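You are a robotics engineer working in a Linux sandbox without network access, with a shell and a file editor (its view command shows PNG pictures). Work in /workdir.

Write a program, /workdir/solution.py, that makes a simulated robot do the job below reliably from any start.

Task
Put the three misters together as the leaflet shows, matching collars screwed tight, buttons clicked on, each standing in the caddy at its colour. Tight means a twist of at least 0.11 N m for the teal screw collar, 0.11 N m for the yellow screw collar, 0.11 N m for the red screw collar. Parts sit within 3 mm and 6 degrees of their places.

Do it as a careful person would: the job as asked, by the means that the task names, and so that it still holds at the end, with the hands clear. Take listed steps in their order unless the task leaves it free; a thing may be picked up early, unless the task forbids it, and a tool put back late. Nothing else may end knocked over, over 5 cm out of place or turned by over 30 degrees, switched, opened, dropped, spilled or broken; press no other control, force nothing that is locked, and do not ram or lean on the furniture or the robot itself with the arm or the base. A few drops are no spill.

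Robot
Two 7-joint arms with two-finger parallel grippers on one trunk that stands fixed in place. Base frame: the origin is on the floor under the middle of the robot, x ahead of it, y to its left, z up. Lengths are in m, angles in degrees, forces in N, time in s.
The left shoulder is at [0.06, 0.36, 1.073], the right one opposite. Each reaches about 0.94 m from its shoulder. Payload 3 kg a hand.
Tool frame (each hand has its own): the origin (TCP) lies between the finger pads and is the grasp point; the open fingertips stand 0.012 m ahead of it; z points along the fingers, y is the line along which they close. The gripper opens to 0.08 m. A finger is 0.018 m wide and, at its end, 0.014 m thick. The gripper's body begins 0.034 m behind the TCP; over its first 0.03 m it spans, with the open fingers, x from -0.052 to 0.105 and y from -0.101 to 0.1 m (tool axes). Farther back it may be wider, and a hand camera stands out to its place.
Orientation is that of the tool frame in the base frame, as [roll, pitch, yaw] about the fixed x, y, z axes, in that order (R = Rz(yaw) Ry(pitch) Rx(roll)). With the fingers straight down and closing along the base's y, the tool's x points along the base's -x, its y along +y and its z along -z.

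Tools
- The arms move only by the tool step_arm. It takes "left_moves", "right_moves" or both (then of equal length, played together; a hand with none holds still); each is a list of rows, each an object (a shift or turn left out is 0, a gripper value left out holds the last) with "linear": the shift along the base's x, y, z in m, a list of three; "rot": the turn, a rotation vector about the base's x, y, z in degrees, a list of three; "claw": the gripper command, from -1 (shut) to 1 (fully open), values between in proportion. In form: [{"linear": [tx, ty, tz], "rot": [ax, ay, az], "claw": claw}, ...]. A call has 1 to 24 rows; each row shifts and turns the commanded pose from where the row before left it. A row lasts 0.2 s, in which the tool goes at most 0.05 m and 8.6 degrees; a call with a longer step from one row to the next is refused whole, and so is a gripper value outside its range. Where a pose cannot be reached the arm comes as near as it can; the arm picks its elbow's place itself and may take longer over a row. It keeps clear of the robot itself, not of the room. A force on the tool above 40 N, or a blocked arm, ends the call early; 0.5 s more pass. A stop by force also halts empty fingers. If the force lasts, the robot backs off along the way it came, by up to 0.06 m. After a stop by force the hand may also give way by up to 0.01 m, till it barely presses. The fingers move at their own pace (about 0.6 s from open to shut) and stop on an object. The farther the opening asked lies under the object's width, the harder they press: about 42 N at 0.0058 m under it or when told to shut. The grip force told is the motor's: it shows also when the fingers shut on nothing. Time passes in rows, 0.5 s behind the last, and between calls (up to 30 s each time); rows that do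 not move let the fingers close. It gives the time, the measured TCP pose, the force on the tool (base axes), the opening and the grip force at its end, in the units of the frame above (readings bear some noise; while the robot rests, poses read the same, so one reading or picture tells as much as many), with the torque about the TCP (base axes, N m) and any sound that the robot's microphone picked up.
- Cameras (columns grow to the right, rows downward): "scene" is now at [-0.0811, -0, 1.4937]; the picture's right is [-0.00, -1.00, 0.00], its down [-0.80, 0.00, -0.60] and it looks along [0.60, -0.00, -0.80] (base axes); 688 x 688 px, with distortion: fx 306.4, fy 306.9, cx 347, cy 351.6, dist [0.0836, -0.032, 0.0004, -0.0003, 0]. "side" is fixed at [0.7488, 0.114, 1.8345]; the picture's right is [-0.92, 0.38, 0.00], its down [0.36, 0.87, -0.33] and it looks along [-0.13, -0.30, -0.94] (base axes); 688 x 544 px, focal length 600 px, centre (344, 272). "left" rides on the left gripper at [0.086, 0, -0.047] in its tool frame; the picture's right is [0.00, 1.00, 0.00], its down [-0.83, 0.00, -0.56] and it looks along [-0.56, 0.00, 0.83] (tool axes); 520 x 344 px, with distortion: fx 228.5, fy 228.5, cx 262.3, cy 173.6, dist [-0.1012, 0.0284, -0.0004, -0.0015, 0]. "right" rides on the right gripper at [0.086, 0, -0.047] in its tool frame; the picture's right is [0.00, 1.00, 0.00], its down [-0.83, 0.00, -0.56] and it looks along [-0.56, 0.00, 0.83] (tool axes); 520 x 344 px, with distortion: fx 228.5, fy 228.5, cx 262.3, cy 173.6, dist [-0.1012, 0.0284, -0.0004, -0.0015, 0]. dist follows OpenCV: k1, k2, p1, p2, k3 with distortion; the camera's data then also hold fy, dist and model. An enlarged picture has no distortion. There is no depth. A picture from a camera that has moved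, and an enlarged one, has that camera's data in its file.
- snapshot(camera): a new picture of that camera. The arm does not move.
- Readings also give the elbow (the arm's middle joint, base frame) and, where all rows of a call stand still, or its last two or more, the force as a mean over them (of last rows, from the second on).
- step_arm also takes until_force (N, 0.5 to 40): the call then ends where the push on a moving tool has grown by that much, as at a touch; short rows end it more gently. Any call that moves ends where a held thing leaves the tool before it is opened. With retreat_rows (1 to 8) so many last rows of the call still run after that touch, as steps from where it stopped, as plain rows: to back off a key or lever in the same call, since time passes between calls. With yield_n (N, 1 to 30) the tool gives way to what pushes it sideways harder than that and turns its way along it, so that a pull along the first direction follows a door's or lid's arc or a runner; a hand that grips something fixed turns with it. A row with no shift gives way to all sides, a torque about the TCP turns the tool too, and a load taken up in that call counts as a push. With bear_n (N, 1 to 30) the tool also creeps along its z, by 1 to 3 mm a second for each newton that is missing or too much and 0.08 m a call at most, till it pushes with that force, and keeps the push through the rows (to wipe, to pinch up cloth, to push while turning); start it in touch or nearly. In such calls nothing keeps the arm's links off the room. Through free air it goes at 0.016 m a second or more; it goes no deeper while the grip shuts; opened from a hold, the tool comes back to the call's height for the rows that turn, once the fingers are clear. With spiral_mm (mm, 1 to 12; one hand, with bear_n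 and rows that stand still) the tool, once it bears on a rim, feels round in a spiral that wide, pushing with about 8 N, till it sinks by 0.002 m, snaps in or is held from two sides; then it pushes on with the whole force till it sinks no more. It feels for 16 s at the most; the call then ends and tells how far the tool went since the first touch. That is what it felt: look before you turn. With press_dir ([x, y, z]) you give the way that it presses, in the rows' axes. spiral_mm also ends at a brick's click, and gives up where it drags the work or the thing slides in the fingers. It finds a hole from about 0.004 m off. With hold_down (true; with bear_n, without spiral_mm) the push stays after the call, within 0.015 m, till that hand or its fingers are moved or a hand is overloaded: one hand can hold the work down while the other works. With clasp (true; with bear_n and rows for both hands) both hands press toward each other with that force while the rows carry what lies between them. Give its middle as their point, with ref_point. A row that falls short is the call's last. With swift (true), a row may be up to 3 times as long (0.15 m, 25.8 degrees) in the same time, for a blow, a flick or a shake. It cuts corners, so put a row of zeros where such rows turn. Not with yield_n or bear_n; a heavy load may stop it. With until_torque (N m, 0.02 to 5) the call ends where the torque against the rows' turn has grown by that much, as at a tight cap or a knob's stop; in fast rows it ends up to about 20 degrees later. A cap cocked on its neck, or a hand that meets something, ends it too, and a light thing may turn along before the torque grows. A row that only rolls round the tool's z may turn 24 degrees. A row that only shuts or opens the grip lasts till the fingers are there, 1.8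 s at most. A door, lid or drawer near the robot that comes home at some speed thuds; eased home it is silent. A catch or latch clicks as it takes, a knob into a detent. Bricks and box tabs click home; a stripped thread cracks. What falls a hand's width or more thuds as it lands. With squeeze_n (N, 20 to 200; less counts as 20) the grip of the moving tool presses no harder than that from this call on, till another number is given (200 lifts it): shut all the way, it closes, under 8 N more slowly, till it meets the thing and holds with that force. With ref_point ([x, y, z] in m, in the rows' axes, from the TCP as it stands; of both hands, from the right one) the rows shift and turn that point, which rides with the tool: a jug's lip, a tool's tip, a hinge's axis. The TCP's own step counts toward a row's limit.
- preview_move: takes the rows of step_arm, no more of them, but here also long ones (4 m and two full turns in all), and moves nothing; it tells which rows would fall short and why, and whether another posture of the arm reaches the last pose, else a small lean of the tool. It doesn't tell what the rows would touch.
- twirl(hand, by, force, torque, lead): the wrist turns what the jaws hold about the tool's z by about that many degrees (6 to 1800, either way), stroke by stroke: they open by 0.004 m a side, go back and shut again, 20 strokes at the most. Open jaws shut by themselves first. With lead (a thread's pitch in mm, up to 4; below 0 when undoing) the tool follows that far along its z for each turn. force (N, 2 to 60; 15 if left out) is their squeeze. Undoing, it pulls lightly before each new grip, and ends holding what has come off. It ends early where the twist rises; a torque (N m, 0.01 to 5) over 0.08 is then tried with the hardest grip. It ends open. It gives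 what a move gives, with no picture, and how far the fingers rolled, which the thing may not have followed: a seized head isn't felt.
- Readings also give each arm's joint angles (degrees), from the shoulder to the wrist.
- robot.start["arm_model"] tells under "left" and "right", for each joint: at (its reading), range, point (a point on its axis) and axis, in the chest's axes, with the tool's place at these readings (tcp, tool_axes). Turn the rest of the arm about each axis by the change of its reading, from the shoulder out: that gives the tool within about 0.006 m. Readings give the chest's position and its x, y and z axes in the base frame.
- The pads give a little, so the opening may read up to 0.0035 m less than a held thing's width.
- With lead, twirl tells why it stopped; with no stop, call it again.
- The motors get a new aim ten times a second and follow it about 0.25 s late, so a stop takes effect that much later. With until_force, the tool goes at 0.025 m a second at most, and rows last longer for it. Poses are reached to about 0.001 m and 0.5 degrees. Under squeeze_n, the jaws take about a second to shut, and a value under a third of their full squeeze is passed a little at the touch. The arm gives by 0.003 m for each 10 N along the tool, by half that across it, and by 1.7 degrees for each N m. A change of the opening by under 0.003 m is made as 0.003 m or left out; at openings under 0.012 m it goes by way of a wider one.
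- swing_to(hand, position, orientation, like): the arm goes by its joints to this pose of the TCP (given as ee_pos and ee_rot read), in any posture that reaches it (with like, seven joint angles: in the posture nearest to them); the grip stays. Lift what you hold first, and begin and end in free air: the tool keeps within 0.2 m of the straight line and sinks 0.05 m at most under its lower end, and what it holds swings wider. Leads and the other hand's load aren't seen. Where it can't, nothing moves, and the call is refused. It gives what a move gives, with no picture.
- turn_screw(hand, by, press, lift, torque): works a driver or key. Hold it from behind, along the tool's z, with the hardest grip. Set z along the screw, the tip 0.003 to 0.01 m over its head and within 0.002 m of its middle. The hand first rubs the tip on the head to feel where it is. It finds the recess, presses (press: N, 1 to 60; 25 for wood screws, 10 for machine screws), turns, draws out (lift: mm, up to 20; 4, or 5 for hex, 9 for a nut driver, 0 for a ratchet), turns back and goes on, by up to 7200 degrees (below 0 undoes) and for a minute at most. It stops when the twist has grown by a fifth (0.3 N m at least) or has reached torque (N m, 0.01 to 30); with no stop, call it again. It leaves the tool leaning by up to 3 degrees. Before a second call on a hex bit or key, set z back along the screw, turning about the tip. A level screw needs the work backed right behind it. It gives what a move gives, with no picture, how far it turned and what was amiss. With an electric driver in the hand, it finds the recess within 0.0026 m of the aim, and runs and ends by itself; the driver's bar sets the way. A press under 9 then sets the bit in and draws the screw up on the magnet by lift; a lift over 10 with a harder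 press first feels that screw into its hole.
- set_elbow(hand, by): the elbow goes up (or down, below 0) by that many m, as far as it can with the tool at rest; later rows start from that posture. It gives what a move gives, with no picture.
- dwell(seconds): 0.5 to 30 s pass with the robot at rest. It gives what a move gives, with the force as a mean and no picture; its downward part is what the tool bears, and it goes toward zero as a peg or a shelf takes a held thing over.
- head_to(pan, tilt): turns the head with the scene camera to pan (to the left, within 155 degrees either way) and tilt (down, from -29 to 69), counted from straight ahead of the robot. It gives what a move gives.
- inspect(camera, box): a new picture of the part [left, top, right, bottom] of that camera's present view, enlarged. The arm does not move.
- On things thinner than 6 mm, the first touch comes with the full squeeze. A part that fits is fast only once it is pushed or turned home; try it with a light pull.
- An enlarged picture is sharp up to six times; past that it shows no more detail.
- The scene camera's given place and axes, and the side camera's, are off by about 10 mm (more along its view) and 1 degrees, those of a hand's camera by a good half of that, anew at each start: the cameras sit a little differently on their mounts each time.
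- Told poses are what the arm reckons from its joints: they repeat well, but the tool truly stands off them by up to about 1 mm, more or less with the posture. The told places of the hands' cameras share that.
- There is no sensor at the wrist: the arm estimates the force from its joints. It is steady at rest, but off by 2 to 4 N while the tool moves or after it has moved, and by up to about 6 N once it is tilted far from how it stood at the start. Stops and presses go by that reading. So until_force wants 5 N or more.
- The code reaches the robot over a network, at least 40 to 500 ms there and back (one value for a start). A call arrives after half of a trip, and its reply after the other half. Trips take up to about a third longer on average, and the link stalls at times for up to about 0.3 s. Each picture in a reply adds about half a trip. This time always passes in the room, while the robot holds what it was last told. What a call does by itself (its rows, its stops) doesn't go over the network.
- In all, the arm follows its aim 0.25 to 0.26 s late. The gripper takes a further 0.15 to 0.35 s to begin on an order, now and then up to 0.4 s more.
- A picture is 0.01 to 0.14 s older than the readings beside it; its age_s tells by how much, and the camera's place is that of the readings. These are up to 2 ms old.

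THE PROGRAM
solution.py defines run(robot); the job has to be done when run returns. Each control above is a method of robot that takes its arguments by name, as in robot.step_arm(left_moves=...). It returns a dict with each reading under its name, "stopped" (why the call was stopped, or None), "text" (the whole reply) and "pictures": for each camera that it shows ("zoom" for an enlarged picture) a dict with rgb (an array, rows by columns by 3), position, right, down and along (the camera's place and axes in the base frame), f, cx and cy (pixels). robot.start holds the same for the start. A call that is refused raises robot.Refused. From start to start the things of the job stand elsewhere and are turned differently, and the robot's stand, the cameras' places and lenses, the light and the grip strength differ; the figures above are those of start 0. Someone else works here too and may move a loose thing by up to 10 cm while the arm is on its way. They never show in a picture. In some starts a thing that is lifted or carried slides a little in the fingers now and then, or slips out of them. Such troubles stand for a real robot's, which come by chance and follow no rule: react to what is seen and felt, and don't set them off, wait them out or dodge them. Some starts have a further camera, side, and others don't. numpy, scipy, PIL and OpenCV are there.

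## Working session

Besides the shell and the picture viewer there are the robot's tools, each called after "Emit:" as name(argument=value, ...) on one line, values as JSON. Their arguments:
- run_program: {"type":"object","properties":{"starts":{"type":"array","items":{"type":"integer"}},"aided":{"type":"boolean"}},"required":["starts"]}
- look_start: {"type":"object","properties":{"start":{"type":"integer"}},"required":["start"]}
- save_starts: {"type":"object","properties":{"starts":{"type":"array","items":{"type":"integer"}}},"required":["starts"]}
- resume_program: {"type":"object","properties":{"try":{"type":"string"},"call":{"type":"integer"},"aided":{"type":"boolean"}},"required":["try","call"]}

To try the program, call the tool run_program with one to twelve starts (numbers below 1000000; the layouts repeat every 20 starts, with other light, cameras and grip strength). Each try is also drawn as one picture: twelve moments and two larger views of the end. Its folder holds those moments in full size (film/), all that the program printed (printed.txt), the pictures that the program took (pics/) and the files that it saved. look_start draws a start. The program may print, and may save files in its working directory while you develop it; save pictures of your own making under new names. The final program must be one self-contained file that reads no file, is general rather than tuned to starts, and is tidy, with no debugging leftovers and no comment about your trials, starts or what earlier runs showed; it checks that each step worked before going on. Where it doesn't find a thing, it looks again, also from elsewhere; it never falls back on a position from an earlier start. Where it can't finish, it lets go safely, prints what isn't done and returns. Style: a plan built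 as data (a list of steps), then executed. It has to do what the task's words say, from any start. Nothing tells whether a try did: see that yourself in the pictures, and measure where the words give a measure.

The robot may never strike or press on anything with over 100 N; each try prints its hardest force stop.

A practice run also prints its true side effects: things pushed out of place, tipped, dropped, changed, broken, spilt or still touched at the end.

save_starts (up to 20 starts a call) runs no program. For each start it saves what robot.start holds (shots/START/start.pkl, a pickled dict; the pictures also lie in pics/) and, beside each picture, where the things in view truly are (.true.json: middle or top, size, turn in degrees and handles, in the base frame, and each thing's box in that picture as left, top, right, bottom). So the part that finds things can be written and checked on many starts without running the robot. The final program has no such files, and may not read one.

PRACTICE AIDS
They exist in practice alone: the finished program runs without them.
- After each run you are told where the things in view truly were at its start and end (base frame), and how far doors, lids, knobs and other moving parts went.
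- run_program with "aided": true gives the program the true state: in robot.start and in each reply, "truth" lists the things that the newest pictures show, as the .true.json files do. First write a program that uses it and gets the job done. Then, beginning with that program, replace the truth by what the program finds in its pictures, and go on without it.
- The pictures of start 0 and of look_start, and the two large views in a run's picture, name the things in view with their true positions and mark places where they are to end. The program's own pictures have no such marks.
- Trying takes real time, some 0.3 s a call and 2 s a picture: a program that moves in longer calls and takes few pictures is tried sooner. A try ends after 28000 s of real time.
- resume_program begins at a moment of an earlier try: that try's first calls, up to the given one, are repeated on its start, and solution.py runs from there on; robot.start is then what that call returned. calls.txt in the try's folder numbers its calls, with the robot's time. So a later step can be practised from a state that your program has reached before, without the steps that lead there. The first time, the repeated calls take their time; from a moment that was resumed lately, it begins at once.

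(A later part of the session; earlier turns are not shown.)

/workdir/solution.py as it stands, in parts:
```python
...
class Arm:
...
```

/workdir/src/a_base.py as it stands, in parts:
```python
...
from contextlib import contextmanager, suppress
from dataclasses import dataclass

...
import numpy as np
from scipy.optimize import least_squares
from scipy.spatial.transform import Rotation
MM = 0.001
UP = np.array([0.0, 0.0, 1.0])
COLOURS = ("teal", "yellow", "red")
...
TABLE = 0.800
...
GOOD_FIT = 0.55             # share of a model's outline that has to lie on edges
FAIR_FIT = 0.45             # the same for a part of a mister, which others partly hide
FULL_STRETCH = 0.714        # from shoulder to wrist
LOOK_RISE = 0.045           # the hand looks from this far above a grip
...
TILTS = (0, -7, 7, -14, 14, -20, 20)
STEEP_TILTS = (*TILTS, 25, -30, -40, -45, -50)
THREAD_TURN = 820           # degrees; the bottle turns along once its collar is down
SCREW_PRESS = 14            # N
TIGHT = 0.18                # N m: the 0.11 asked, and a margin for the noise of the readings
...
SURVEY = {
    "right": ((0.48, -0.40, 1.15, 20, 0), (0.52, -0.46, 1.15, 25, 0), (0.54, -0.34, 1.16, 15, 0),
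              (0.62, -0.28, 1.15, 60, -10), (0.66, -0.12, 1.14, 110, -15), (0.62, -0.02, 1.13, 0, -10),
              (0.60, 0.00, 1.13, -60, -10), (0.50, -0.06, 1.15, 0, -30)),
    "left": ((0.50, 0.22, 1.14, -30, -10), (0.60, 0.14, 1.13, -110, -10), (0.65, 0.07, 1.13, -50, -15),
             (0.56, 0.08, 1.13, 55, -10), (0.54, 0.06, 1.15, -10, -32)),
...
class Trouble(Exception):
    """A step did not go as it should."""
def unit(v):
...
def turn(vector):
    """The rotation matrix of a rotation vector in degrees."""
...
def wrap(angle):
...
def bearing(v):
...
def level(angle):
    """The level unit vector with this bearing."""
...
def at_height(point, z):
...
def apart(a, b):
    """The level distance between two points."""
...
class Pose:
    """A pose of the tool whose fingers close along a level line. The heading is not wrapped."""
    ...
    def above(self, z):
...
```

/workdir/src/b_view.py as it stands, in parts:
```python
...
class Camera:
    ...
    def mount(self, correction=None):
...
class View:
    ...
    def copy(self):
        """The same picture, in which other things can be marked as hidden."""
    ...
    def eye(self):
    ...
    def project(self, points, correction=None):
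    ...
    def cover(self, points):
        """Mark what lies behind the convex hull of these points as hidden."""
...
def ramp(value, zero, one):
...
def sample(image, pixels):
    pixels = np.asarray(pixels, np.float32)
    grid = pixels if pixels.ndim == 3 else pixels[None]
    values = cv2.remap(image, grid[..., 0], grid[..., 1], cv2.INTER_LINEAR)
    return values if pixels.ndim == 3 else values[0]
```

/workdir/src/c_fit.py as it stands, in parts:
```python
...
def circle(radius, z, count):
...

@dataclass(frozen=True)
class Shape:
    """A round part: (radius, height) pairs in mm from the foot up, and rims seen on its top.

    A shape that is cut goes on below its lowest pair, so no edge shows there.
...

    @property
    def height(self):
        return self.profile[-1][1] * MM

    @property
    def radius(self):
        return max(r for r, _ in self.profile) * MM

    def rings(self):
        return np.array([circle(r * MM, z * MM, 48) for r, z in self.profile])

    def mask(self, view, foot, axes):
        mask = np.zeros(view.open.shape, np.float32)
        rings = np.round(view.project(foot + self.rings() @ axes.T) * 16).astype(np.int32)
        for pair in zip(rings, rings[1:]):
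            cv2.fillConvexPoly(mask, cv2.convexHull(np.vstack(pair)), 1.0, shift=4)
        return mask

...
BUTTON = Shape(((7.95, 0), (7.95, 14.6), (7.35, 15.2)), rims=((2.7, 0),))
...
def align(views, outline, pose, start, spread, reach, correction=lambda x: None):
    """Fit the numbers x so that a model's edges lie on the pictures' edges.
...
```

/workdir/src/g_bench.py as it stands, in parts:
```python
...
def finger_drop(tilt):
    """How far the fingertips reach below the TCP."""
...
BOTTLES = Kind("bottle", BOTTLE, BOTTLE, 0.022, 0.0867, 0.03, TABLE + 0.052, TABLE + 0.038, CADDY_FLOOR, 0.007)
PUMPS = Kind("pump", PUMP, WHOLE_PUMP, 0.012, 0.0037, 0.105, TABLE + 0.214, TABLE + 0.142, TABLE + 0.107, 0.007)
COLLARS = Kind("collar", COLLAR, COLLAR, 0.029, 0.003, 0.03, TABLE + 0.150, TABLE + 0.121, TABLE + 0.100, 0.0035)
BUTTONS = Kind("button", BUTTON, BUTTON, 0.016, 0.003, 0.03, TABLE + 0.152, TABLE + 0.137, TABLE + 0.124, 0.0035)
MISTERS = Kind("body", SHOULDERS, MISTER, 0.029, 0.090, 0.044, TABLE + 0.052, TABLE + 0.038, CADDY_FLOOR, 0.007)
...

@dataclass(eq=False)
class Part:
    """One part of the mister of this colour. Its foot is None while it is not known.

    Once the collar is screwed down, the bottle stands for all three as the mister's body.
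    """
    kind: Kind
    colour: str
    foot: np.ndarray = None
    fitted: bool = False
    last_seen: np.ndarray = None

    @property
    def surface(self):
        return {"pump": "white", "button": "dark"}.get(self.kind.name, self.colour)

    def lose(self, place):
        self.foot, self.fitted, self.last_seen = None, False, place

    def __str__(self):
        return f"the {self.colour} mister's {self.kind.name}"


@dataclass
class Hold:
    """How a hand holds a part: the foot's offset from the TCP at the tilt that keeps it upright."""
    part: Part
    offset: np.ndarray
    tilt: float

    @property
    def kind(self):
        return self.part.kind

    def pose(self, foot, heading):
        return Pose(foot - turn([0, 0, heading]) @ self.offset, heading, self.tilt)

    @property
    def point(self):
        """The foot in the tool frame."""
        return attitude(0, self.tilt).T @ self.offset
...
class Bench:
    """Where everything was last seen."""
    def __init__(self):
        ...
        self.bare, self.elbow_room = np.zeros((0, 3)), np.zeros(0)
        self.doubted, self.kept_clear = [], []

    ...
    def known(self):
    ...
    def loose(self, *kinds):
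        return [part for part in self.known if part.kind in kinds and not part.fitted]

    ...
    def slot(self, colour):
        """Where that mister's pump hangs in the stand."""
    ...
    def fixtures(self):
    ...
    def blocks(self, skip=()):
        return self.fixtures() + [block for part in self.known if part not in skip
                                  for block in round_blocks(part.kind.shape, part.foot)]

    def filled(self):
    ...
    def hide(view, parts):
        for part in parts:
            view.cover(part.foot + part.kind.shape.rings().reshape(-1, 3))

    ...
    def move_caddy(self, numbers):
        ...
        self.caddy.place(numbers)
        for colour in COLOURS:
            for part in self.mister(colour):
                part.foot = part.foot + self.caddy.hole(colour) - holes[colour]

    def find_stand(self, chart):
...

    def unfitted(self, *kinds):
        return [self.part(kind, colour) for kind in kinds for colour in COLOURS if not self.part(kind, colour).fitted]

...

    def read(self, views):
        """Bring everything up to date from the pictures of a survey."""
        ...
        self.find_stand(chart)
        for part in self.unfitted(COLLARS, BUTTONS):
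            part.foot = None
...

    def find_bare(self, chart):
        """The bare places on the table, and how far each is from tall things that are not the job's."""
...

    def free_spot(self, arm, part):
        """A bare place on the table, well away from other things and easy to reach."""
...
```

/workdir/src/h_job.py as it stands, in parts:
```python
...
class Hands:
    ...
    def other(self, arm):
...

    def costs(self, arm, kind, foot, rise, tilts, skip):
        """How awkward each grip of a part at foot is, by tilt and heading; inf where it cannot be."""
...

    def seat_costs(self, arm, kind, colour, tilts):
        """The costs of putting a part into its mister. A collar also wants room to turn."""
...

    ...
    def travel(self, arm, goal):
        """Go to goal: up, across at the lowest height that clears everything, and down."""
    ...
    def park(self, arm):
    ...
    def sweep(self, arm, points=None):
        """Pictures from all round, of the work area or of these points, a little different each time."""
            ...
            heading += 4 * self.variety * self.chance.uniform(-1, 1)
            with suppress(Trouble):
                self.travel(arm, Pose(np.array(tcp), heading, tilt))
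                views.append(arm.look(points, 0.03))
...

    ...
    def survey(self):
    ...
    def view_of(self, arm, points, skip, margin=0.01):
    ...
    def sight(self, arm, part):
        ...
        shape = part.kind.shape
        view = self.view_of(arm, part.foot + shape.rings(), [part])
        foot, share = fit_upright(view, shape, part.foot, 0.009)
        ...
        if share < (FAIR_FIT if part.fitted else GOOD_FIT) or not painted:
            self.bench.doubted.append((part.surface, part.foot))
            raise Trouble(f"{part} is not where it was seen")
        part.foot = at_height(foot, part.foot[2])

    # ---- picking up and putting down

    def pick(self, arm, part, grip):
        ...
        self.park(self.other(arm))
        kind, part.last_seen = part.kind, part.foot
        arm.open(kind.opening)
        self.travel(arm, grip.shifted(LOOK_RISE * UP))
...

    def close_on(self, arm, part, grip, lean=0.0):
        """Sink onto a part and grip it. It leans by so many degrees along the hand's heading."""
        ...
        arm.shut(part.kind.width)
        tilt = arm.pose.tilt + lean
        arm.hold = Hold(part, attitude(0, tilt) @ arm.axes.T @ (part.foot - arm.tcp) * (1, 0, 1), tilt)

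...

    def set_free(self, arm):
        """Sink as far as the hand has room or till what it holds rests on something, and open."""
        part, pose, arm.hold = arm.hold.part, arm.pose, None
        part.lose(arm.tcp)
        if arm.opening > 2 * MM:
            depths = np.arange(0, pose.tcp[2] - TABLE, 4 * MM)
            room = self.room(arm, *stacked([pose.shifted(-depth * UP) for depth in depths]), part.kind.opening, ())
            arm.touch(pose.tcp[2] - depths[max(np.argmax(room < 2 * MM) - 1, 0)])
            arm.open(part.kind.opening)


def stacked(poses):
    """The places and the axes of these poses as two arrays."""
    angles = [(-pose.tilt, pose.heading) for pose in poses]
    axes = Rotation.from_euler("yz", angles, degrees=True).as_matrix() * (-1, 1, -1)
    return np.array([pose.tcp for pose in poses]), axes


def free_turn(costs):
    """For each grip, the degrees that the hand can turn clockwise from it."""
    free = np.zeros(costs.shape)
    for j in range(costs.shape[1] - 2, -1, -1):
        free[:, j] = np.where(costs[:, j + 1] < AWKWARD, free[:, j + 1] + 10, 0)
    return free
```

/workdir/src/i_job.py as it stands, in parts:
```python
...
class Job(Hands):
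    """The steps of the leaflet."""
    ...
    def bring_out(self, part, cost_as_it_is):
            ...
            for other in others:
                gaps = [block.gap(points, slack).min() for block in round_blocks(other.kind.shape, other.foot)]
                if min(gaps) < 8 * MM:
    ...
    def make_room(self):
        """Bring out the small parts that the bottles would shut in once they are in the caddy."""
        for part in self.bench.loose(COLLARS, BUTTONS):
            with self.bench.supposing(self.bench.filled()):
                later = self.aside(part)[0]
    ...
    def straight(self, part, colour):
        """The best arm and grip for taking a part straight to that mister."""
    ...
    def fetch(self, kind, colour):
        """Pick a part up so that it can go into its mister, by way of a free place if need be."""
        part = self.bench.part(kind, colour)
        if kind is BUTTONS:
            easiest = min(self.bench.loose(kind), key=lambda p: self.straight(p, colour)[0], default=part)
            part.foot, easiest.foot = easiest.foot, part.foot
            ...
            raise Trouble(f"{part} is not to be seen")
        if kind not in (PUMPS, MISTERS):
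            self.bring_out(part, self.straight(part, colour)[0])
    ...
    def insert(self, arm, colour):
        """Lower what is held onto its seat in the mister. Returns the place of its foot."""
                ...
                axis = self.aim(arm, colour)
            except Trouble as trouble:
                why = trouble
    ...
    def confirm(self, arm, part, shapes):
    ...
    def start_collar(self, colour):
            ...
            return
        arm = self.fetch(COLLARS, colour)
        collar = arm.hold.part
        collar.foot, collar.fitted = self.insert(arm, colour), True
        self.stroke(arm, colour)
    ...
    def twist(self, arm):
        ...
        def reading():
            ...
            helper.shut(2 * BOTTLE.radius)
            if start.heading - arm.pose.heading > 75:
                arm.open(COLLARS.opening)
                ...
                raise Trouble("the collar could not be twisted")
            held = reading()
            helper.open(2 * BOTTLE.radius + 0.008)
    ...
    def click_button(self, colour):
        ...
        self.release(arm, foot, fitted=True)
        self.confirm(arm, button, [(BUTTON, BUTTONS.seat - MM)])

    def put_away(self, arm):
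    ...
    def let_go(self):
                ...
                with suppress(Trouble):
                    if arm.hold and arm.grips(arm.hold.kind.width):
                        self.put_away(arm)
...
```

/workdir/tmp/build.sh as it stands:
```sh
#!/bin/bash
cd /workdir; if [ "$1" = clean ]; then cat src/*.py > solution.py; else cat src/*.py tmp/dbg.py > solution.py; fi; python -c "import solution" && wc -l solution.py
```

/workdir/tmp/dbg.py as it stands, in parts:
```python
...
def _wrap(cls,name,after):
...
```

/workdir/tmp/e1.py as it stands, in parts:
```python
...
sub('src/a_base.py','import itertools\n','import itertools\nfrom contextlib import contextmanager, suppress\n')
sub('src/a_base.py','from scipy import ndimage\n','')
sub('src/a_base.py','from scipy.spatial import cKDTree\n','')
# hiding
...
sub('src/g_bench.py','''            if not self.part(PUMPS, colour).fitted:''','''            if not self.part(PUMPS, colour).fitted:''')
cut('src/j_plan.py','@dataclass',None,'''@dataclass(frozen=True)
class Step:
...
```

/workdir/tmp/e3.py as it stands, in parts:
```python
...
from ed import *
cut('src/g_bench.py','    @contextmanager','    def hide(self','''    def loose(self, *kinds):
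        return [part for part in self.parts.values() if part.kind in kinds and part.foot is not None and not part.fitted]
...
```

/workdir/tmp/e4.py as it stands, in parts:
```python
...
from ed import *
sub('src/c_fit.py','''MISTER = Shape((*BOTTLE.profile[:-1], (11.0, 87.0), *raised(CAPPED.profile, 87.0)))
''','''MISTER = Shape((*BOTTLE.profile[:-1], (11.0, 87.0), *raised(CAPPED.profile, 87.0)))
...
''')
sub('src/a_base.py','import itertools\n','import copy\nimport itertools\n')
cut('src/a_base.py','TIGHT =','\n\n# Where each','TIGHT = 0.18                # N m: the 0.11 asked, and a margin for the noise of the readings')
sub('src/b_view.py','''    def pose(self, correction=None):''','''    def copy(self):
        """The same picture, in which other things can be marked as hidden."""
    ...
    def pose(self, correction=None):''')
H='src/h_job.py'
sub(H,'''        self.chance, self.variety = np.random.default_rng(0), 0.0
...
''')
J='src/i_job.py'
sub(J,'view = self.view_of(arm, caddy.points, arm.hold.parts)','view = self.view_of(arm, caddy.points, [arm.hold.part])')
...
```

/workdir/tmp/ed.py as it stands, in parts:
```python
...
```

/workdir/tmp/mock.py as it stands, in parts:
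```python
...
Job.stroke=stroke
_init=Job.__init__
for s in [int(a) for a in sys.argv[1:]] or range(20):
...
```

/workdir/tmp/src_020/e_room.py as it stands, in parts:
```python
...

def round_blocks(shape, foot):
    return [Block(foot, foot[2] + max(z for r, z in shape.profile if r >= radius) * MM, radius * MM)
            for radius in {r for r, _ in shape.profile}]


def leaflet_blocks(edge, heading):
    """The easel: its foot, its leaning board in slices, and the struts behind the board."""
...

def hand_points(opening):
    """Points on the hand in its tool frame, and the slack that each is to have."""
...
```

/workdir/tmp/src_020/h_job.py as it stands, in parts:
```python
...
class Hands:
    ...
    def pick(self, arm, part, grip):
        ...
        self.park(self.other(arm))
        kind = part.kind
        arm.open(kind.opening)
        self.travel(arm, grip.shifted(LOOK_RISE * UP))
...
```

```bash
cd /workdir && python - <<'E'
import sys; sys.path.insert(0,'tmp')
from ed import *
# base
sub('src/a_base.py','from scipy.optimize import least_squares','from scipy import ndimage\nfrom scipy.optimize import least_squares')
sub('src/a_base.py','from dataclasses import dataclass','from dataclasses import dataclass, field')
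sub('src/a_base.py','STEEP_TILTS = (*TILTS, 25, -30, -40, -45, -50)\n','STEEP_TILTS = (*TILTS, 25, -30, -40, -45, -50)\nALL_TILTS = np.arange(-55.0, 61.0, 5.0)\n')
# shapes
sub('src/c_fit.py','''    """A round part: (radius, height) pairs in mm from the foot up, and rims seen on its top.
''','''    """A round part: (radius, height) pairs in mm from the foot up, and the rims of holes in its ends.
''')
sub('src/c_fit.py','''    def rings(self):
        return np.array([circle(r * MM, z * MM, 48) for r, z in self.profile])
''','''    @property
    def length(self):
        return self.height - self.profile[0][1] * MM

    @property
    def middle(self):
        return (self.height - self.length / 2) * UP

    def rings(self):
        return np.array([circle(r * MM, z * MM, 48) for r, z in self.profile])

    def slices(self):
        """Radius and height in m, at even steps from end to end."""
        radii, heights = np.array(self.profile).T * MM
        steps = np.linspace(heights[0] + 2 * MM, heights[-1] - 2 * MM, int(self.length / (6 * MM)) + 2)
        return np.c_[np.interp(steps, heights, radii), steps]
''')
sub('src/e_room.py','''def round_blocks(shape, foot):
    return [Block(foot, foot[2] + max(z for r, z in shape.profile if r >= radius) * MM, radius * MM)
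            for radius in {r for r, _ in shape.profile}]


''','')
sub('src/e_room.py','''def hand_points(opening):''','''def in_sight(eye, points, blocks):
    """Which of these points no block hides from the eye."""
    way = np.arange(4, 130, 6)[:, None] * MM * unit(eye - points)[:, None]
    return least_gap(points[:, None] + way, 0.0, blocks) > 0


def hand_points(opening):''')
open('src/e_search.py','w').write('''

# ---------------------------------------------------------------------------- things that have fallen

def hunt(views, shape, surface, near, chance):
    """Likely poses of a part that may lie or lean anywhere about near, as (score, middle, axes).

    The pictures vote for the cells of a box over the table. Many random poses are nudged
    till their insides are full of votes and their surroundings empty.
    """
    chart, cell = Chart(views, [(a - 0.3, a + 0.3) for a in near[:2]]), np.array([Chart.CELL, Chart.CELL, 5 * MM])
    votes = []
    for height in np.arange(0, 0.15, cell[2]):
        votes.append(chart.layer(surface, height) * ramp(sum(weight for _, weight in chart.plane(height)), 1, 3))
        chart.planes.clear()
    votes, corner = np.stack(votes, -1), at_height(chart.grid[0, 0], TABLE)
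    inside = np.vstack([circle(0.6 * r, z, 6) for r, z in shape.slices()]) - shape.middle
    outside = np.vstack([circle(r + 6 * MM, z, 6) for r, z in shape.slices()]) - shape.middle
    ends = [circle(0.4 * shape.radius, side * (shape.length / 2 + 6 * MM), 6) for side in (-1, 1)]

    def score(middles, axes):
        core, shell = (middles[:, None] + p @ axes.transpose(0, 2, 1) for p in (inside, np.vstack([outside, *ends])))
        full, empty = (ndimage.map_coordinates(votes, ((p - corner) / cell).T, order=1, mode="nearest").mean(0)
                       for p in (core, shell))
        return (full - empty - 20 * np.maximum(TABLE - core[..., 2].min(1), 0)
                - 0.7 * np.maximum(np.hypot(*(middles - near)[:, :2].T) - 0.1, 0))

    size = int(4 * shape.radius / chart.CELL) + 5
    odds = np.maximum(votes - ndimage.uniform_filter(votes, (size, size, 1)), 0).astype(float) ** 4 + 1e-9
    odds *= np.exp(-np.linalg.norm(chart.grid[..., :2] - near[:2], axis=2) / 0.1)[..., None]
    cells = np.unravel_index(chance.choice(odds.size, 8000, p=odds.ravel() / odds.sum()), odds.shape)
    middles = corner + cell * np.transpose(cells)
    axes = Rotation.from_quat(chance.normal(size=(len(middles), 4))).as_matrix()
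    scores = score(middles, axes)
    for spread in np.geomspace(1, 0.1, 36):
        keep = np.argsort(-scores)[:int(0.93 * len(scores))]
        middles, axes, scores = middles[keep], axes[keep], scores[keep]
        turned = turn(chance.normal(0, 20 * spread, middles.shape)) @ axes
        turned[chance.random(len(keep)) < 0.1] *= (1, -1, -1)
        shifted = middles + spread * (chance.normal(0, 8 * MM, middles.shape)
                                      + chance.normal(0, 0.2 * shape.length, (len(keep), 1)) * axes[:, :, 2])
        new = score(shifted, turned)
        better = new > scores
        middles[better], axes[better], scores[better] = shifted[better], turned[better], new[better]
    found = []
    for i in np.argsort(-scores):
        if all(np.linalg.norm(middles[i] - middle) > max(0.02, 0.4 * shape.length) for _, middle, _ in found):
            found.append((scores[i], middles[i], axes[i]))
    return found


def fit_fallen(views, shape, middle, axes, blocks):
    """The pose of a part that lies anyhow about this guess, as (share, foot, axis)."""
    def refine(middle, axes, reach):
        def pose(x):
            turned = axes @ turn([*x[3:], 0])
            return x[:3] - turned @ shape.middle, turned

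        def outline(view, x):
            foot, turned = pose(x)
            points, tangents = shape.outline(view, foot, turned)
            clear = in_sight(view.eye, foot + points @ turned.T, blocks)
            shown.append(clear.mean())
            return points[clear], tangents[clear]

        shown = []
        x, share = align(views, outline, pose, (*middle, 0, 0), (reach, reach, reach, 20, 20), reach)
        return share * ramp(np.mean(shown[-len(views):]), 0.0, 0.3), x[:3], pose(x)[1]

    def merit(fit):
        """An underside shows one more rim, so it wins a tie."""
        return fit[0] - 0.04 * fit[2][2, 2]

    ways = range(0, 180, 45) if shape.length < 0.03 else [bearing(axes[:, 2])]
    starts = [axes, np.eye(3), *(turn([0, 0, way]) @ turn([0, 90, 0]) for way in ways)]
    fits = [refine(middle, start * flip, 0.011) for start in starts for flip in (1, (1, -1, -1))]
    for count, reach in ((6, 0.006), (3, 0.003)):
        fits = [refine(*fit[1:], reach) for fit in sorted(fits, key=merit)[-count:]]
    share, middle, axes = max(fits, key=merit)
    return share, middle - axes @ shape.middle, axes[:, 2]
''')
# bench
cut('src/g_bench.py','@dataclass(eq=False)\nclass Part','@dataclass\nclass Hold','''@dataclass(eq=False)
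class Part:
    """One part of the mister of this colour. Its foot is None while it is not known.

    A part that is astray may have fallen. Once the collar is screwed down, the bottle
    stands for all three as the mister's body.
    """
    kind: Kind
    colour: str
    foot: np.ndarray = None
    axis: np.ndarray = field(default_factory=UP.copy)
    fitted: bool = False
    astray: bool = False
    last_seen: np.ndarray = None

    @property
    def surface(self):
        return {"pump": "white", "button": "dark"}.get(self.kind.name, self.colour)

    @property
    def lean(self):
        return np.degrees(np.arccos(np.clip(self.axis[2], -1, 1)))

    @property
    def points(self):
        axes = turn(self.lean * level(bearing(self.axis) + 90))
        return self.foot + self.kind.shape.rings().reshape(-1, 3) @ axes.T

    @property
    def blocks(self):
        if self.lean:
            spots = [(self.foot + z * self.axis, r) for r, z in self.kind.whole.slices()]
            return [Block(spot, spot[2] + r, r) for spot, r in spots]
        profile = self.kind.shape.profile
        return [Block(self.foot, self.foot[2] + max(z for r, z in profile if r >= radius) * MM, radius * MM)
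                for radius in {r for r, _ in profile}]

    def lose(self, place):
        self.foot, self.axis, self.fitted, self.astray, self.last_seen = None, UP, False, True, place

    def __str__(self):
        return f"the {self.colour} mister's {self.kind.name}"


''')
sub('src/g_bench.py','self.doubted, self.kept_clear = [], []','self.kept_clear = []')
sub('src/g_bench.py','''if part.kind in kinds and not part.fitted]''','''if part.kind in kinds and not (part.fitted or part.astray)]''')
sub('src/g_bench.py','''        return self.fixtures() + [block for part in self.known if part not in skip
                                  for block in round_blocks(part.kind.shape, part.foot)]
''','''        return self.fixtures() + [block for part in self.known if part not in skip for block in part.blocks]
''')
sub('src/g_bench.py','view.cover(part.foot + part.kind.shape.rings().reshape(-1, 3))','view.cover(part.points)')
sub('src/g_bench.py','''        for colour in COLOURS:
            if not self.part(PUMPS, colour).fitted:
                self.part(PUMPS, colour).foot = self.slot(colour)
''','''        for pump in self.waiting(PUMPS):
            pump.foot = self.slot(pump.colour)
''')
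cut('src/g_bench.py','    def unfitted(self','    def read(self','''    def waiting(self, *kinds):
        """The parts of these kinds that should be standing about, whether seen or not."""
        return [part for part in self.parts.values() if part.kind in kinds and not (part.fitted or part.astray)]

    def find_loose(self, chart, kind):
        """Give each waiting part of this kind the likeliest place that is not taken."""
        for part in self.waiting(kind):
            part.foot = None
        for part in self.waiting(kind):
            score = chart.likeness(kind.name, part.colour)
            score -= np.maximum(np.linalg.norm(chart.grid[..., :2] - self.caddy.middle[:2], axis=2) - 0.36, 0) * 3
            for block in self.blocks():
                score[block.beside(chart.grid) < 0.6 * kind.shape.radius] = -1
            if part.last_seen is not None:
                score[Block(part.last_seen, 0).beside(chart.grid) < 0.012] *= 1.6
            best, place = chart.peaks(score, 1)[0]
            if best > 0.2:
                part.foot = part.last_seen = place

''')
sub('src/g_bench.py','for part in self.unfitted(COLLARS, BUTTONS):','for part in self.waiting(COLLARS, BUTTONS):')
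sub('src/g_bench.py','''    def find_bare(self, chart):''','''    def guesses(self, views, part, chance):
        """Where a part that is astray may be, the likeliest first: (middle, axes) pairs."""
        views, shape = [view.copy() for view in views], part.kind.whole
        for view in views:
            self.hide(view, self.known)
        near = self.caddy.middle if part.last_seen is None else part.last_seen
        found = hunt(views, shape, part.surface, near, chance)[:4]
        homes = [self.slot(part.colour)] * (part.kind is PUMPS) + [at_height(self.axis(part.colour), part.kind.seat)]
        found += [(0.4, foot + shape.middle, np.eye(3)) for foot in homes]
        return [guess[1:] for guess in sorted(found, key=lambda guess: -guess[0])]

    def find_bare(self, chart):''')
E
cat > tmp/h3.py <<'E'
from dr import *
exec(source())
KN={'bottle':BOTTLES,'pump':PUMPS,'collar':COLLARS,'button':BUTTONS}
for s in [int(a) for a in sys.argv[1:]]:
    D=pickle.load(open(f'runs/025_start{s}/drops.pkl','rb')); _,V=views_of(f'025_start{s}',globals())
    H={**pickle.load(open('tmp/fit40.pkl','rb')),**pickle.load(open('tmp/fit45.pkl','rb'))}
    for i,t in enumerate(D['odd']):
        if t['centre'][2]<.7: continue
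        kind=KN[t['name'].split()[-1]]; colour=t['name'].split()[0]; c=np.array(t['centre'])
        b=Bench(); b.caddy=Caddy(at_height(D['caddy'][0],TABLE),D['caddy'][0][2],D['caddy'][1]); b.stand=D['stand']; b.leaflet=D['leaflet']
        for k,p in b.parts.items(): p.foot,p.fitted,_=D['parts'][k[0].name,k[1]]
        for j,u in enumerate(D['odd']):
            if j!=i and (s,j) in H and H[s,j][0][0]>.55:
                r=H[s,j][0]; b.parts['x',j]=Part(KN[u['name'].split()[-1]],'teal',r[3],r[2][:,2] if r[2][2,2]<.99 else UP)
        part=Part(kind,colour if colour in COLOURS else 'teal',last_seen=c+[.06,-.05,0]); t0=time.time()
        G=b.guesses([V[j] for j in range(D['first'],D['first']+13)],part,np.random.default_rng(0)); d=[np.linalg.norm(m-c)*1e3 for m,_ in G]; t1=time.time()
        k=int(np.argmin(d)); r=''
        if d[k]<40:
            Z=[V[j] for j in D['zooms'][i]]; sh,foot,axis=fit_fallen(Z,kind.whole,*G[k],b.blocks())
            r='%.2f d%.0f t%.0f'%(sh,np.linalg.norm(foot+axis*kind.whole.middle[2]-c)*1e3,np.degrees(np.arccos(axis[2])))
            sh,foot,axis=fit_fallen(Z,kind.whole,G[k][0]+[0,.0,.0],G[k][1],b.blocks()) if 0 else (0,0,0)
        print(s,i,t['name'],t['tilt'],np.array(d).astype(int),r,'%.0fs %.0fs'%(t1-t0,time.time()-t1),flush=True)
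E
(python tmp/h3.py 40 41 42 > tmp/m1.txt 2>&1 &); timeout 570 python tmp/h3.py 45 47 49 > tmp/m2.txt 2>&1; cat tmp/m1.txt tmp/m2.txt
```

```text
40 1 yellow mister bottle 90 [ 12 224] 0.83 d1 t90 8s 10s
40 2 spray pump 85 [117 148   4  52 186 141] 0.74 d1 t85 6s 7s
40 3 red mister bottle 90 [  2 195] 0.85 d1 t91 5s 8s
40 4 teal screw collar 14 [  1 199] 0.84 d1 t16 3s 10s
40 5 spray button 0 [ 4 97] 0.87 d1 t1 3s 10s
40 6 yellow screw collar 0 [  3 182] 0.87 d1 t1 3s 9s
40 7 red screw collar 0 [225   7 302 303 303] 0.85 d1 t0 3s 12s
41 0 spray pump 80 [ 3 95 52 50] 0.79 d1 t80 5s 6s
45 0 yellow mister bottle 89 [  2 250] 0.89 d1 t89 7s 9s
45 1 red mister bottle 90 [  2 154] 0.86 d1 t90 6s 9s
45 2 spray pump 85 [316 256 282 319 175 112]  7s 0s
45 3 teal screw collar 90 [  1 290] 0.86 d1 t90 3s 12s
45 4 spray button 88 [  0 327] 0.88 d0 t88 3s 11s
45 5 spray button 0 [  0 175] 0.83 d1 t0 3s 9s
45 6 red screw collar 180 [  9 166] 0.83 d1 t180 2s 12s
45 7 spray button 90 [  2 253] 0.90 d1 t90 3s 9s
Traceback (most recent call last):
  File "/workdir/tmp/h3.py", line 19, in <module>
    Z=[V[j] for j in D['zooms'][i]]; sh,foot,axis=fit_fallen(Z,kind.whole,*G[k],b.blocks())
                                                  ~~~~~~~~~~^^^^^^^^^^^^^^^^^^^^^^^^^^^^^^^
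  File "<string>", line 814, in fit_fallen
  File "<string>", line 803, in refine
  File "<string>", line 407, in align
  File "<string>", line 392, in shown
  File "<string>", line 240, in sample
cv2.error: OpenCV(4.12.0) /io/opencv/modules/imgproc/src/imgwarp.cpp:1703: error: (-215:Assertion failed) !_map1.empty() in function 'remap'
```

```bash
cd /workdir && pkill -f h3.py; python - <<'E'
import sys; sys.path.insert(0,'tmp')
from ed import *
sub('src/b_view.py','''    pixels = np.asarray(pixels, np.float32)
    grid''','''    pixels = np.asarray(pixels, np.float32)
    if pixels.size == 0:
        return np.zeros(0)
    grid''')
E
(python tmp/h3.py 41 42 > tmp/m1.txt 2>&1 &); timeout 570 python tmp/h3.py 47 49 > tmp/m2.txt 2>&1; cat tmp/m1.txt tmp/m2.txt
```

```text
41 0 spray pump 80 [ 3 95 52 50] 0.79 d1 t80 5s 6s
41 2 red mister bottle 0 [ 6 34] 0.87 d1 t0 4s 6s
41 3 spray pump 85 [248 158 285   7 191 149] 0.76 d1 t84 4s 6s
41 4 teal screw collar 0 [  9 157] 0.51 d15 t111 3s 7s
41 5 spray button 88 [  0 167] 0.78 d1 t86 3s 8s
41 6 red screw collar 180 [  2 198] 0.94 d0 t179 2s 8s
41 7 spray button 87 [  1 161] 0.92 d1 t88 3s 8s
42 0 teal mister bottle 90 [  2 252] 0.89 d1 t91 4s 6s
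42 1 spray pump 115 [  6  88  83 137 168  52] 0.72 d0 t115 4s 10s
42 2 yellow mister bottle 0 [  3 162] 0.91 d1 t0 5s 9s
42 3 teal screw collar 90 [  4 303] 0.92 d0 t90 3s 11s
42 4 spray button 89 [  6 116] 0.37 d20 t81 3s 5s
42 5 spray button 88 [  1 210] 0.85 d1 t88 3s 11s
42 6 red screw collar 180 [  3 237] 0.92 d1 t180 2s 11s
47 0 spray pump 85 [ 83 107   3  93  44  94] 0.78 d1 t85 5s 6s
47 1 yellow mister bottle 0 [  4 111] 0.89 d1 t0 4s 8s
47 2 spray pump 85 [188 180   7 128  55  98] 0.77 d1 t84 6s 10s
47 3 red mister bottle 90 [ 25 147] 0.28 d12 t121 5s 9s
47 4 teal screw collar 0 [  6 340] 0.97 d2 t0 3s 12s
47 5 spray button 0 [  1 159] 0.88 d1 t3 3s 10s
47 7 spray button 0 [  1 243] 0.95 d1 t0 3s 9s
47 8 red screw collar 0 [  7 192] 0.96 d2 t0 3s 11s
49 0 spray pump 85 [106  79   7 107  62 180] 0.69 d1 t84 6s 6s
49 1 yellow mister bottle 90 [ 10 168] 0.75 d1 t91 4s 10s
49 2 red mister bottle 0 [  5 224] 0.82 d1 t0 5s 10s
49 3 spray pump 85 [233 159   7  51  90  59] 0.72 d1 t85 5s 9s
49 4 teal screw collar 0 [ 3 86] 0.79 d0 t3 3s 14s
49 5 spray button 0 [  1 172] 0.74 d1 t3 2s 11s
49 6 spray button 0 [  4 212] 0.63 d5 t74 3s 8s
49 7 red screw collar 0 [  1 387] 0.84 d1 t0 3s 8s
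49 8 spray button 88 [  1 291] 0.74 d1 t89 3s 10s
```

```bash
cd /workdir && python - <<'E'
import sys; sys.path.insert(0,'tmp')
from ed import *
sub('src/e_search.py','> max(0.02, 0.4 * shape.length) for','> 0.022 for')
sub('src/a_base.py',"FAIR_FIT = 0.45 ","SURE_FIT = 0.68             # with this share there is no need to look further\nFAIR_FIT = 0.45 ")
f='src/h_job.py'
cut(f,'    def costs(self','    def seat_costs','''    def awkwardness(self, arm, kind, poses, rise, skip):
        """How cramped, stretched and tilted the hand is in each of these grips; inf where it cannot be."""
        tcps, axes = stacked(poses)
        low, looking, high = (self.room(arm, tcps + z * UP, axes, kind.opening, skip) for z in (0, LOOK_RISE, 0.11))
        room = np.minimum(low, looking)
        stretch = np.maximum(arm.stretch(tcps, axes), arm.stretch(tcps + rise * UP, axes))
        cost = (10 * ramp(room, 8 * MM, 0.0) + 1.5 * ramp(np.minimum(looking, high), 0.03, 0.0)
                + 5 * ramp(stretch, 0.675, FULL_STRETCH) ** 2 + np.abs([pose.tilt for pose in poses]) / 20
                + self.variety * self.chance.random(len(poses)))
        return np.where((room > 1.5 * MM) & (stretch < FULL_STRETCH), cost, np.inf)

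    def costs(self, arm, kind, foot, rise, tilts, skip):
        """The costs of the grips of a part at foot, by tilt and heading. The camera is to see the part."""
        headings = arm.headings(foot)
        poses = [kind.grip(foot, heading, tilt) for tilt in tilts for heading in headings]
        tcps, axes = stacked(poses)
        middle = foot + max(kind.shape.height - 0.03, 0.004) * UP
        eyes = tcps + LOOK_RISE * UP + axes @ arm.camera.mount()[0]
        sight = middle + np.linspace(0.12, 1, 12)[:, None] * (eyes - middle)[:, None]
        hidden = ramp(least_gap(sight, 0.0, self.bench.blocks(skip)), 0.016, 0.0)
        cost = self.awkwardness(arm, kind, poses, rise, skip) + 3 * hidden
        return cost.reshape(len(tilts), -1) + np.abs(np.linspace(-0.5, 0.5, len(headings)))

''')
sub(f,'''        view = self.view_of(arm, part.foot + shape.rings(), [part])''','''        view = self.view_of(arm, part.points, [part])''')
sub(f,'''            self.bench.doubted.append((part.surface, part.foot))
''','''            part.lose(part.foot)
''')
sub(f,'''        kind, part.last_seen = part.kind, part.foot
''','''        kind = part.kind
''')
sub(f,'''        part.foot = at_height(foot, part.foot[2])

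    # ---- picking''','''        part.foot = part.last_seen = at_height(foot, part.foot[2])

    def examine(self, part):
        """Search the last survey for a part that is astray, and measure from several sides how it lies."""
        part.lose(part.last_seen)
        shape, best = part.kind.whole, (GOOD_FIT, None, UP)
        for middle, axes in self.bench.guesses(self.views, part, self.chance):
            arm = min(self.arms, key=lambda arm: apart(np.mean(SURVEY[arm.side], 0), middle))
            views = self.sweep(arm, middle + 0.6 * shape.length * np.vstack([np.eye(3), -np.eye(3)]))
            best = max(best, fit_fallen(views, shape, middle, axes, self.bench.blocks()), key=lambda fit: fit[0])
            if best[0] > SURE_FIT:
                break
        _, part.foot, part.axis = best
        if part.foot is None:
            raise Trouble(f"{part} is not to be seen")
        part.last_seen = part.foot

    # ---- picking''')
sub(f,'''        tilt = arm.pose.tilt + lean
''','''        tilt = wrap(arm.pose.tilt + lean)
''')
cut(f,'    def set_free(self','def stacked','''    def set_free(self, arm):
        """Sink as far as the hand has room or till what it holds rests on something, open and rise."""
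        part, pose, arm.hold = arm.hold.part, arm.pose, None
        part.lose(arm.tcp)
        if arm.opening > 2 * MM:
            depths = np.arange(0, pose.tcp[2] - TABLE, 1 * MM)
            room = self.room(arm, *stacked([pose.shifted(-depth * UP) for depth in depths]), arm.opening, ())
            arm.touch(pose.tcp[2] - depths[max(np.argmax(room < 2 * MM) - 1, 0)])
        arm.open(part.kind.opening)
        arm.move(arm.pose.above(min(arm.tcp[2] + 0.06, TABLE + 0.2)), 0.015)

    # ---- standing up what has fallen

    @staticmethod
    def crosswise(arm, part):
        """Grips across the axis of a fallen part, each with the part's lean along its heading."""
        headings = arm.headings(part.foot)
        ways = [(bearing(part.axis) + 180 * k, part.lean * (-1) ** k) for k in range(-3, 4)]
        if part.lean > 170:
            ways = [(heading, 180.0) for heading in headings[::2]]
        for heading, lean in ways:
            for tilt in ALL_TILTS[1:] - lean % 5 if headings.min() <= heading <= headings.max() else ():
                tcp = part.foot + (part.kind.tips + finger_drop(tilt + lean)) * part.axis
                for height in np.arange(0, 0.0125, 2 * MM):
                    yield Pose(tcp + height * UP, heading, tilt), lean, height

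    def righting(self, arm, part):
        """The best way for this arm to turn a fallen part upright: cost, grip, lean and the pose to end in.

        A small part may be left leaning, to fall onto its foot or to be turned further next time.
        A pump cannot stand, so it goes into its bottle.
        """
        bench, kind, grips = self.bench, part.kind, list(self.crosswise(arm, part))
        spot = at_height(bench.axis(part.colour), kind.seat) if kind is PUMPS else bench.free_spot(arm, part)
        poses, leans, heights = zip(*grips)
        taking = self.awkwardness(arm, kind, poses, 0.08, [part, *bench.around(part.foot)]) + 300 * np.array(heights)
        leaving = self.costs(arm, kind, spot, kind.rise, ALL_TILTS, [part, *bench.around(spot)])
        left_over = np.abs(wrap(np.add([pose.tilt for pose in poses], leans)[:, None] - ALL_TILTS))
        cost = taking[:, None] + leaving.min(1) + 20 * kind.whole.length * left_over
        i, j = np.unravel_index(cost.argmin(), cost.shape)
        end = kind.grip(spot + (kind.rise + 0.01) * UP, arm.headings(spot)[leaving[j].argmin()], ALL_TILTS[j])
        return cost[i, j], arm, poses[i], leans[i], end

    def stand_up(self, part):
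        cost, arm, grip, lean, end = min((self.righting(arm, part) for arm in self.arms), key=lambda way: way[0])
        if not np.isfinite(cost):
            raise Trouble(f"no hand has room to take {part} where it has fallen")
        self.park(self.other(arm))
        arm.open(part.kind.opening)
        self.travel(arm, grip.shifted(LOOK_RISE * UP))
        self.close_on(arm, part, grip, lean)
        arm.move(arm.pose.shifted(part.kind.rise * (part.axis if part.lean < 45 else UP)), 0.015)
        if part.kind is PUMPS:
            end = arm.hold.pose(at_height(end.tcp, PUMPS.over), end.heading)
        self.travel(arm, end)
        arm.settle(end, arm.hold.point)
        self.set_free(arm)

    def recover(self, part):
        """Find a part that is astray, and turn it till it is seen to stand upright."""
        for _ in range(5):
            self.examine(part)
            if part.lean < 5:
                part.foot, part.axis, part.astray = at_height(part.foot, max(part.foot[2], TABLE)), UP, False
                return
            self.stand_up(part)
            self.survey()
        raise Trouble(f"{part} does not stand up")


''')
f='src/i_job.py'
sub(f,'round_blocks(other.kind.shape, other.foot)','other.blocks')
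sub(f,'''        for part in self.bench.loose(COLLARS, BUTTONS):
            with''','''        for part in [part for part in self.bench.parts.values() if part.astray]:
            self.recover(part)
        for part in self.bench.loose(COLLARS, BUTTONS):
            with''')
cut(f,'        if kind is BUTTONS:\n            easiest','        if kind not in (PUMPS, MISTERS)','''        if part.astray or part.foot is None:
            self.recover(part)
        elif kind is BUTTONS:
            easiest = min(self.bench.loose(kind), key=lambda p: self.straight(p, colour)[0])
            part.foot, easiest.foot, easiest.last_seen = easiest.foot, part.foot, part.foot
''')
sub(f,'''        arm = self.fetch(COLLARS, colour)
        collar = arm.hold.part
''','''        arm = self.fetch(COLLARS, colour)
        collar, self.turned[colour] = arm.hold.part, 0.0
''')
cut(f,'            if start.heading - arm.pose.heading > 75:','            held = reading()','''            if start.heading - arm.pose.heading > 75 or not arm.grips(COLLARS.width):
                arm.open(COLLARS.opening)
                arm.settle(Pose(arm.tcp, start.heading, start.tilt))
                arm.shut(COLLARS.width)
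            stopped = arm.step([{"rot": [0, 0, -5]}]).get("stopped")
            if not arm.grips(COLLARS.width):
                continue
            if stopped:
                raise Trouble(f"the twist was stopped: {stopped}")
''')
sub(f,'''        self.confirm(arm, button, [(BUTTON, BUTTONS.seat - MM)])
''','')
sub('src/j_plan.py','except Trouble as trouble:','except Exception as trouble:')
sub(f,'''                with suppress(Trouble):
                    if arm.hold and arm''','''                with suppress(Exception):
                    if arm.hold and arm''')
# dev hooks
sub('tmp/dbg.py',"_init=Job.__init__",'''_ff=fit_fallen
def fit_fallen(views,shape,middle,axes,blocks):
    r=_ff(views,shape,middle,axes,blocks); sh,foot,axis=r; m=foot+axis*shape.middle[2]
    T=[t for v in views for t in v.log['truth'] or [] if _WORD[_NAMES[id(shape)]] in t['name']]; t=min(T,key=lambda t:np.linalg.norm(t['centre']-m),default=None)
    _say('  #%d-%d fallen %.2f'%(views[0].index,views[-1].index,sh),'guess',middle*1e3,'mid',m*1e3,'lean %.0f bearing %.0f'%(np.degrees(np.arccos(np.clip(axis[2],-1,1))),bearing(axis)),t and (t['name'],t['centre'],t['tilt']))
    axes=turn(np.degrees(np.arccos(np.clip(axis[2],-1,1)))*level(bearing(axis)+90))
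    for v in views: v.log['fits'].append(dict(share=sh,px=v.project(foot+shape.outline(v,foot,axes)[0]@axes.T)))
    return r
_wrap(Hands,'righting',lambda s,r,arm,part:_say('  righting',arm.side,'%.1f'%r[0],'grip',r[2].tcp*1e3,'h %.0f t %.0f lean %.0f'%(r[2].heading,r[2].tilt,r[3]),'end',r[4].tcp*1e3,'h %.0f t %.0f'%(r[4].heading,r[4].tilt)))
_lg=Job.let_go
def _lg2(s):
    e=_sys.exc_info()[1]
    if e is not None and not isinstance(e,Trouble): print(_tb.format_exc())
    _lg(s)
Job.let_go=_lg2
_init=Job.__init__''')
E
grep -n "last_seen\|\.foot = \|\.foot, " src/h_job.py src/i_job.py; cp tmp/dbg.py /tmp/dbg_copy.py; tmp/build.sh; timeout 300 python tmp/mock.py 3 8
```

```text
src/h_job.py:58:            cost = self.costs(arm, part.kind, part.foot, rise, tilts, [part, *self.bench.around(part.foot)])
src/h_job.py:62:                best = (cost[i, j], arm, part.kind.grip(part.foot, arm.headings(part.foot)[j], tilts[i]))
src/h_job.py:177:        foot, share = fit_upright(view, shape, part.foot, 0.009)
src/h_job.py:182:        part.foot = part.last_seen = at_height(foot, part.foot[2])
src/h_job.py:186:        part.lose(part.last_seen)
src/h_job.py:194:        _, part.foot, part.axis = best
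src/h_job.py:197:        part.last_seen = part.foot
src/h_job.py:209:        self.close_on(arm, part, kind.grip(part.foot, grip.heading, grip.tilt))
src/h_job.py:258:        part.foot, part.fitted, part.last_seen = foot, fitted, foot
src/h_job.py:344:                part.foot, part.axis, part.astray = at_height(part.foot, max(part.foot[2], TABLE)), UP, False
src/i_job.py:35:            bench.kept_clear.append(Block(part.foot, TABLE, 0.12))
src/i_job.py:62:            part.foot, easiest.foot, easiest.last_seen = easiest.foot, part.foot, part.foot
src/i_job.py:140:        bottle.foot = at_height(self.confirm(arm, bottle, [(NECK, CADDY_FLOOR)])[0], CADDY_FLOOR)
src/i_job.py:149:            pump.foot = at_height(foot, PUMPS.seat)
src/i_job.py:172:        collar.foot, collar.fitted = self.insert(arm, colour), True
src/i_job.py:188:        self.travel(arm, COLLARS.grip(collar.foot, heading, tilt).shifted(LOOK_RISE * UP))
src/i_job.py:190:        collar.foot = foot
src/i_job.py:261:        body.foot = at_height(self.confirm(arm, body, [(CAPPED, COLLAR_HOME)])[0], CADDY_FLOOR)
src/i_job.py:281:            self.release(arm, part.foot, fitted=True)
2126 solution.py
== 3 []
All three misters are put together and stand in the caddy.
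   bu!:0.2l0 bu!:8.4r25 | 23s cpu, 625s robot
== 8 []
All three misters are put together and stand in the caddy.
   co!:9.9r-45 149r14 co:5.2r14 79r14 79r14 79r14 79r14 80r14 80r14 80r14 80r14 80r14 | 26s cpu, 731s robot
```

```bash
cd /workdir && python - <<'E'
import sys; sys.path.insert(0,'tmp')
from ed import *
sub('src/i_job.py','if arm.hold and arm.grips(arm.hold.kind.width):','if arm.hold and arm.grips(arm.hold.kind.width) and not arm.hold.part.astray:')
E
cat > tmp/exp_fall.py <<'E'


_TODO=None; _RNG=None
_mv=Arm.move
def _move(arm,goal,stride=.04):
    global _TODO,_RNG
    if _TODO is None:
        _RNG=np.random.default_rng(int(abs(arm.link.robot.start['left_ee_pos'][0])*1e6)+SEED)
        _TODO={(k,str(_RNG.choice(COLOURS))) for k in DROP}
    h=arm.hold
    if h and not h.part.astray and not h.part.fitted and (h.kind.name,h.part.colour) in _TODO and apart(goal.tcp,arm.tcp)>.03:
        _TODO.discard((h.kind.name,h.part.colour)); k=_RNG.uniform(.2,.9); p=arm.pose
        if h.kind is MISTERS and _RNG.random()<.5: k=.004/apart(goal.tcp,arm.tcp)
        _mv(arm,Pose(p.tcp+k*(goal.tcp-p.tcp),p.heading+k*(goal.heading-p.heading),p.tilt+k*(goal.tilt-p.tilt)),stride)
        _say('TEST DROP',h.part,arm.tcp*1e3); arm.open(h.kind.opening); arm.step([{}]*3); arm.step([{'claw':-1.}])
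        raise Trouble('test drop')
    return _mv(arm,goal,stride)
Arm.move=_move
E
(cat src/*.py tmp/dbg.py; echo "SEED=0; DROP=('bottle','pump','collar','button','body')"; cat tmp/exp_fall.py) > solution.py; python -c "import solution"
```

```text
(no output)
```

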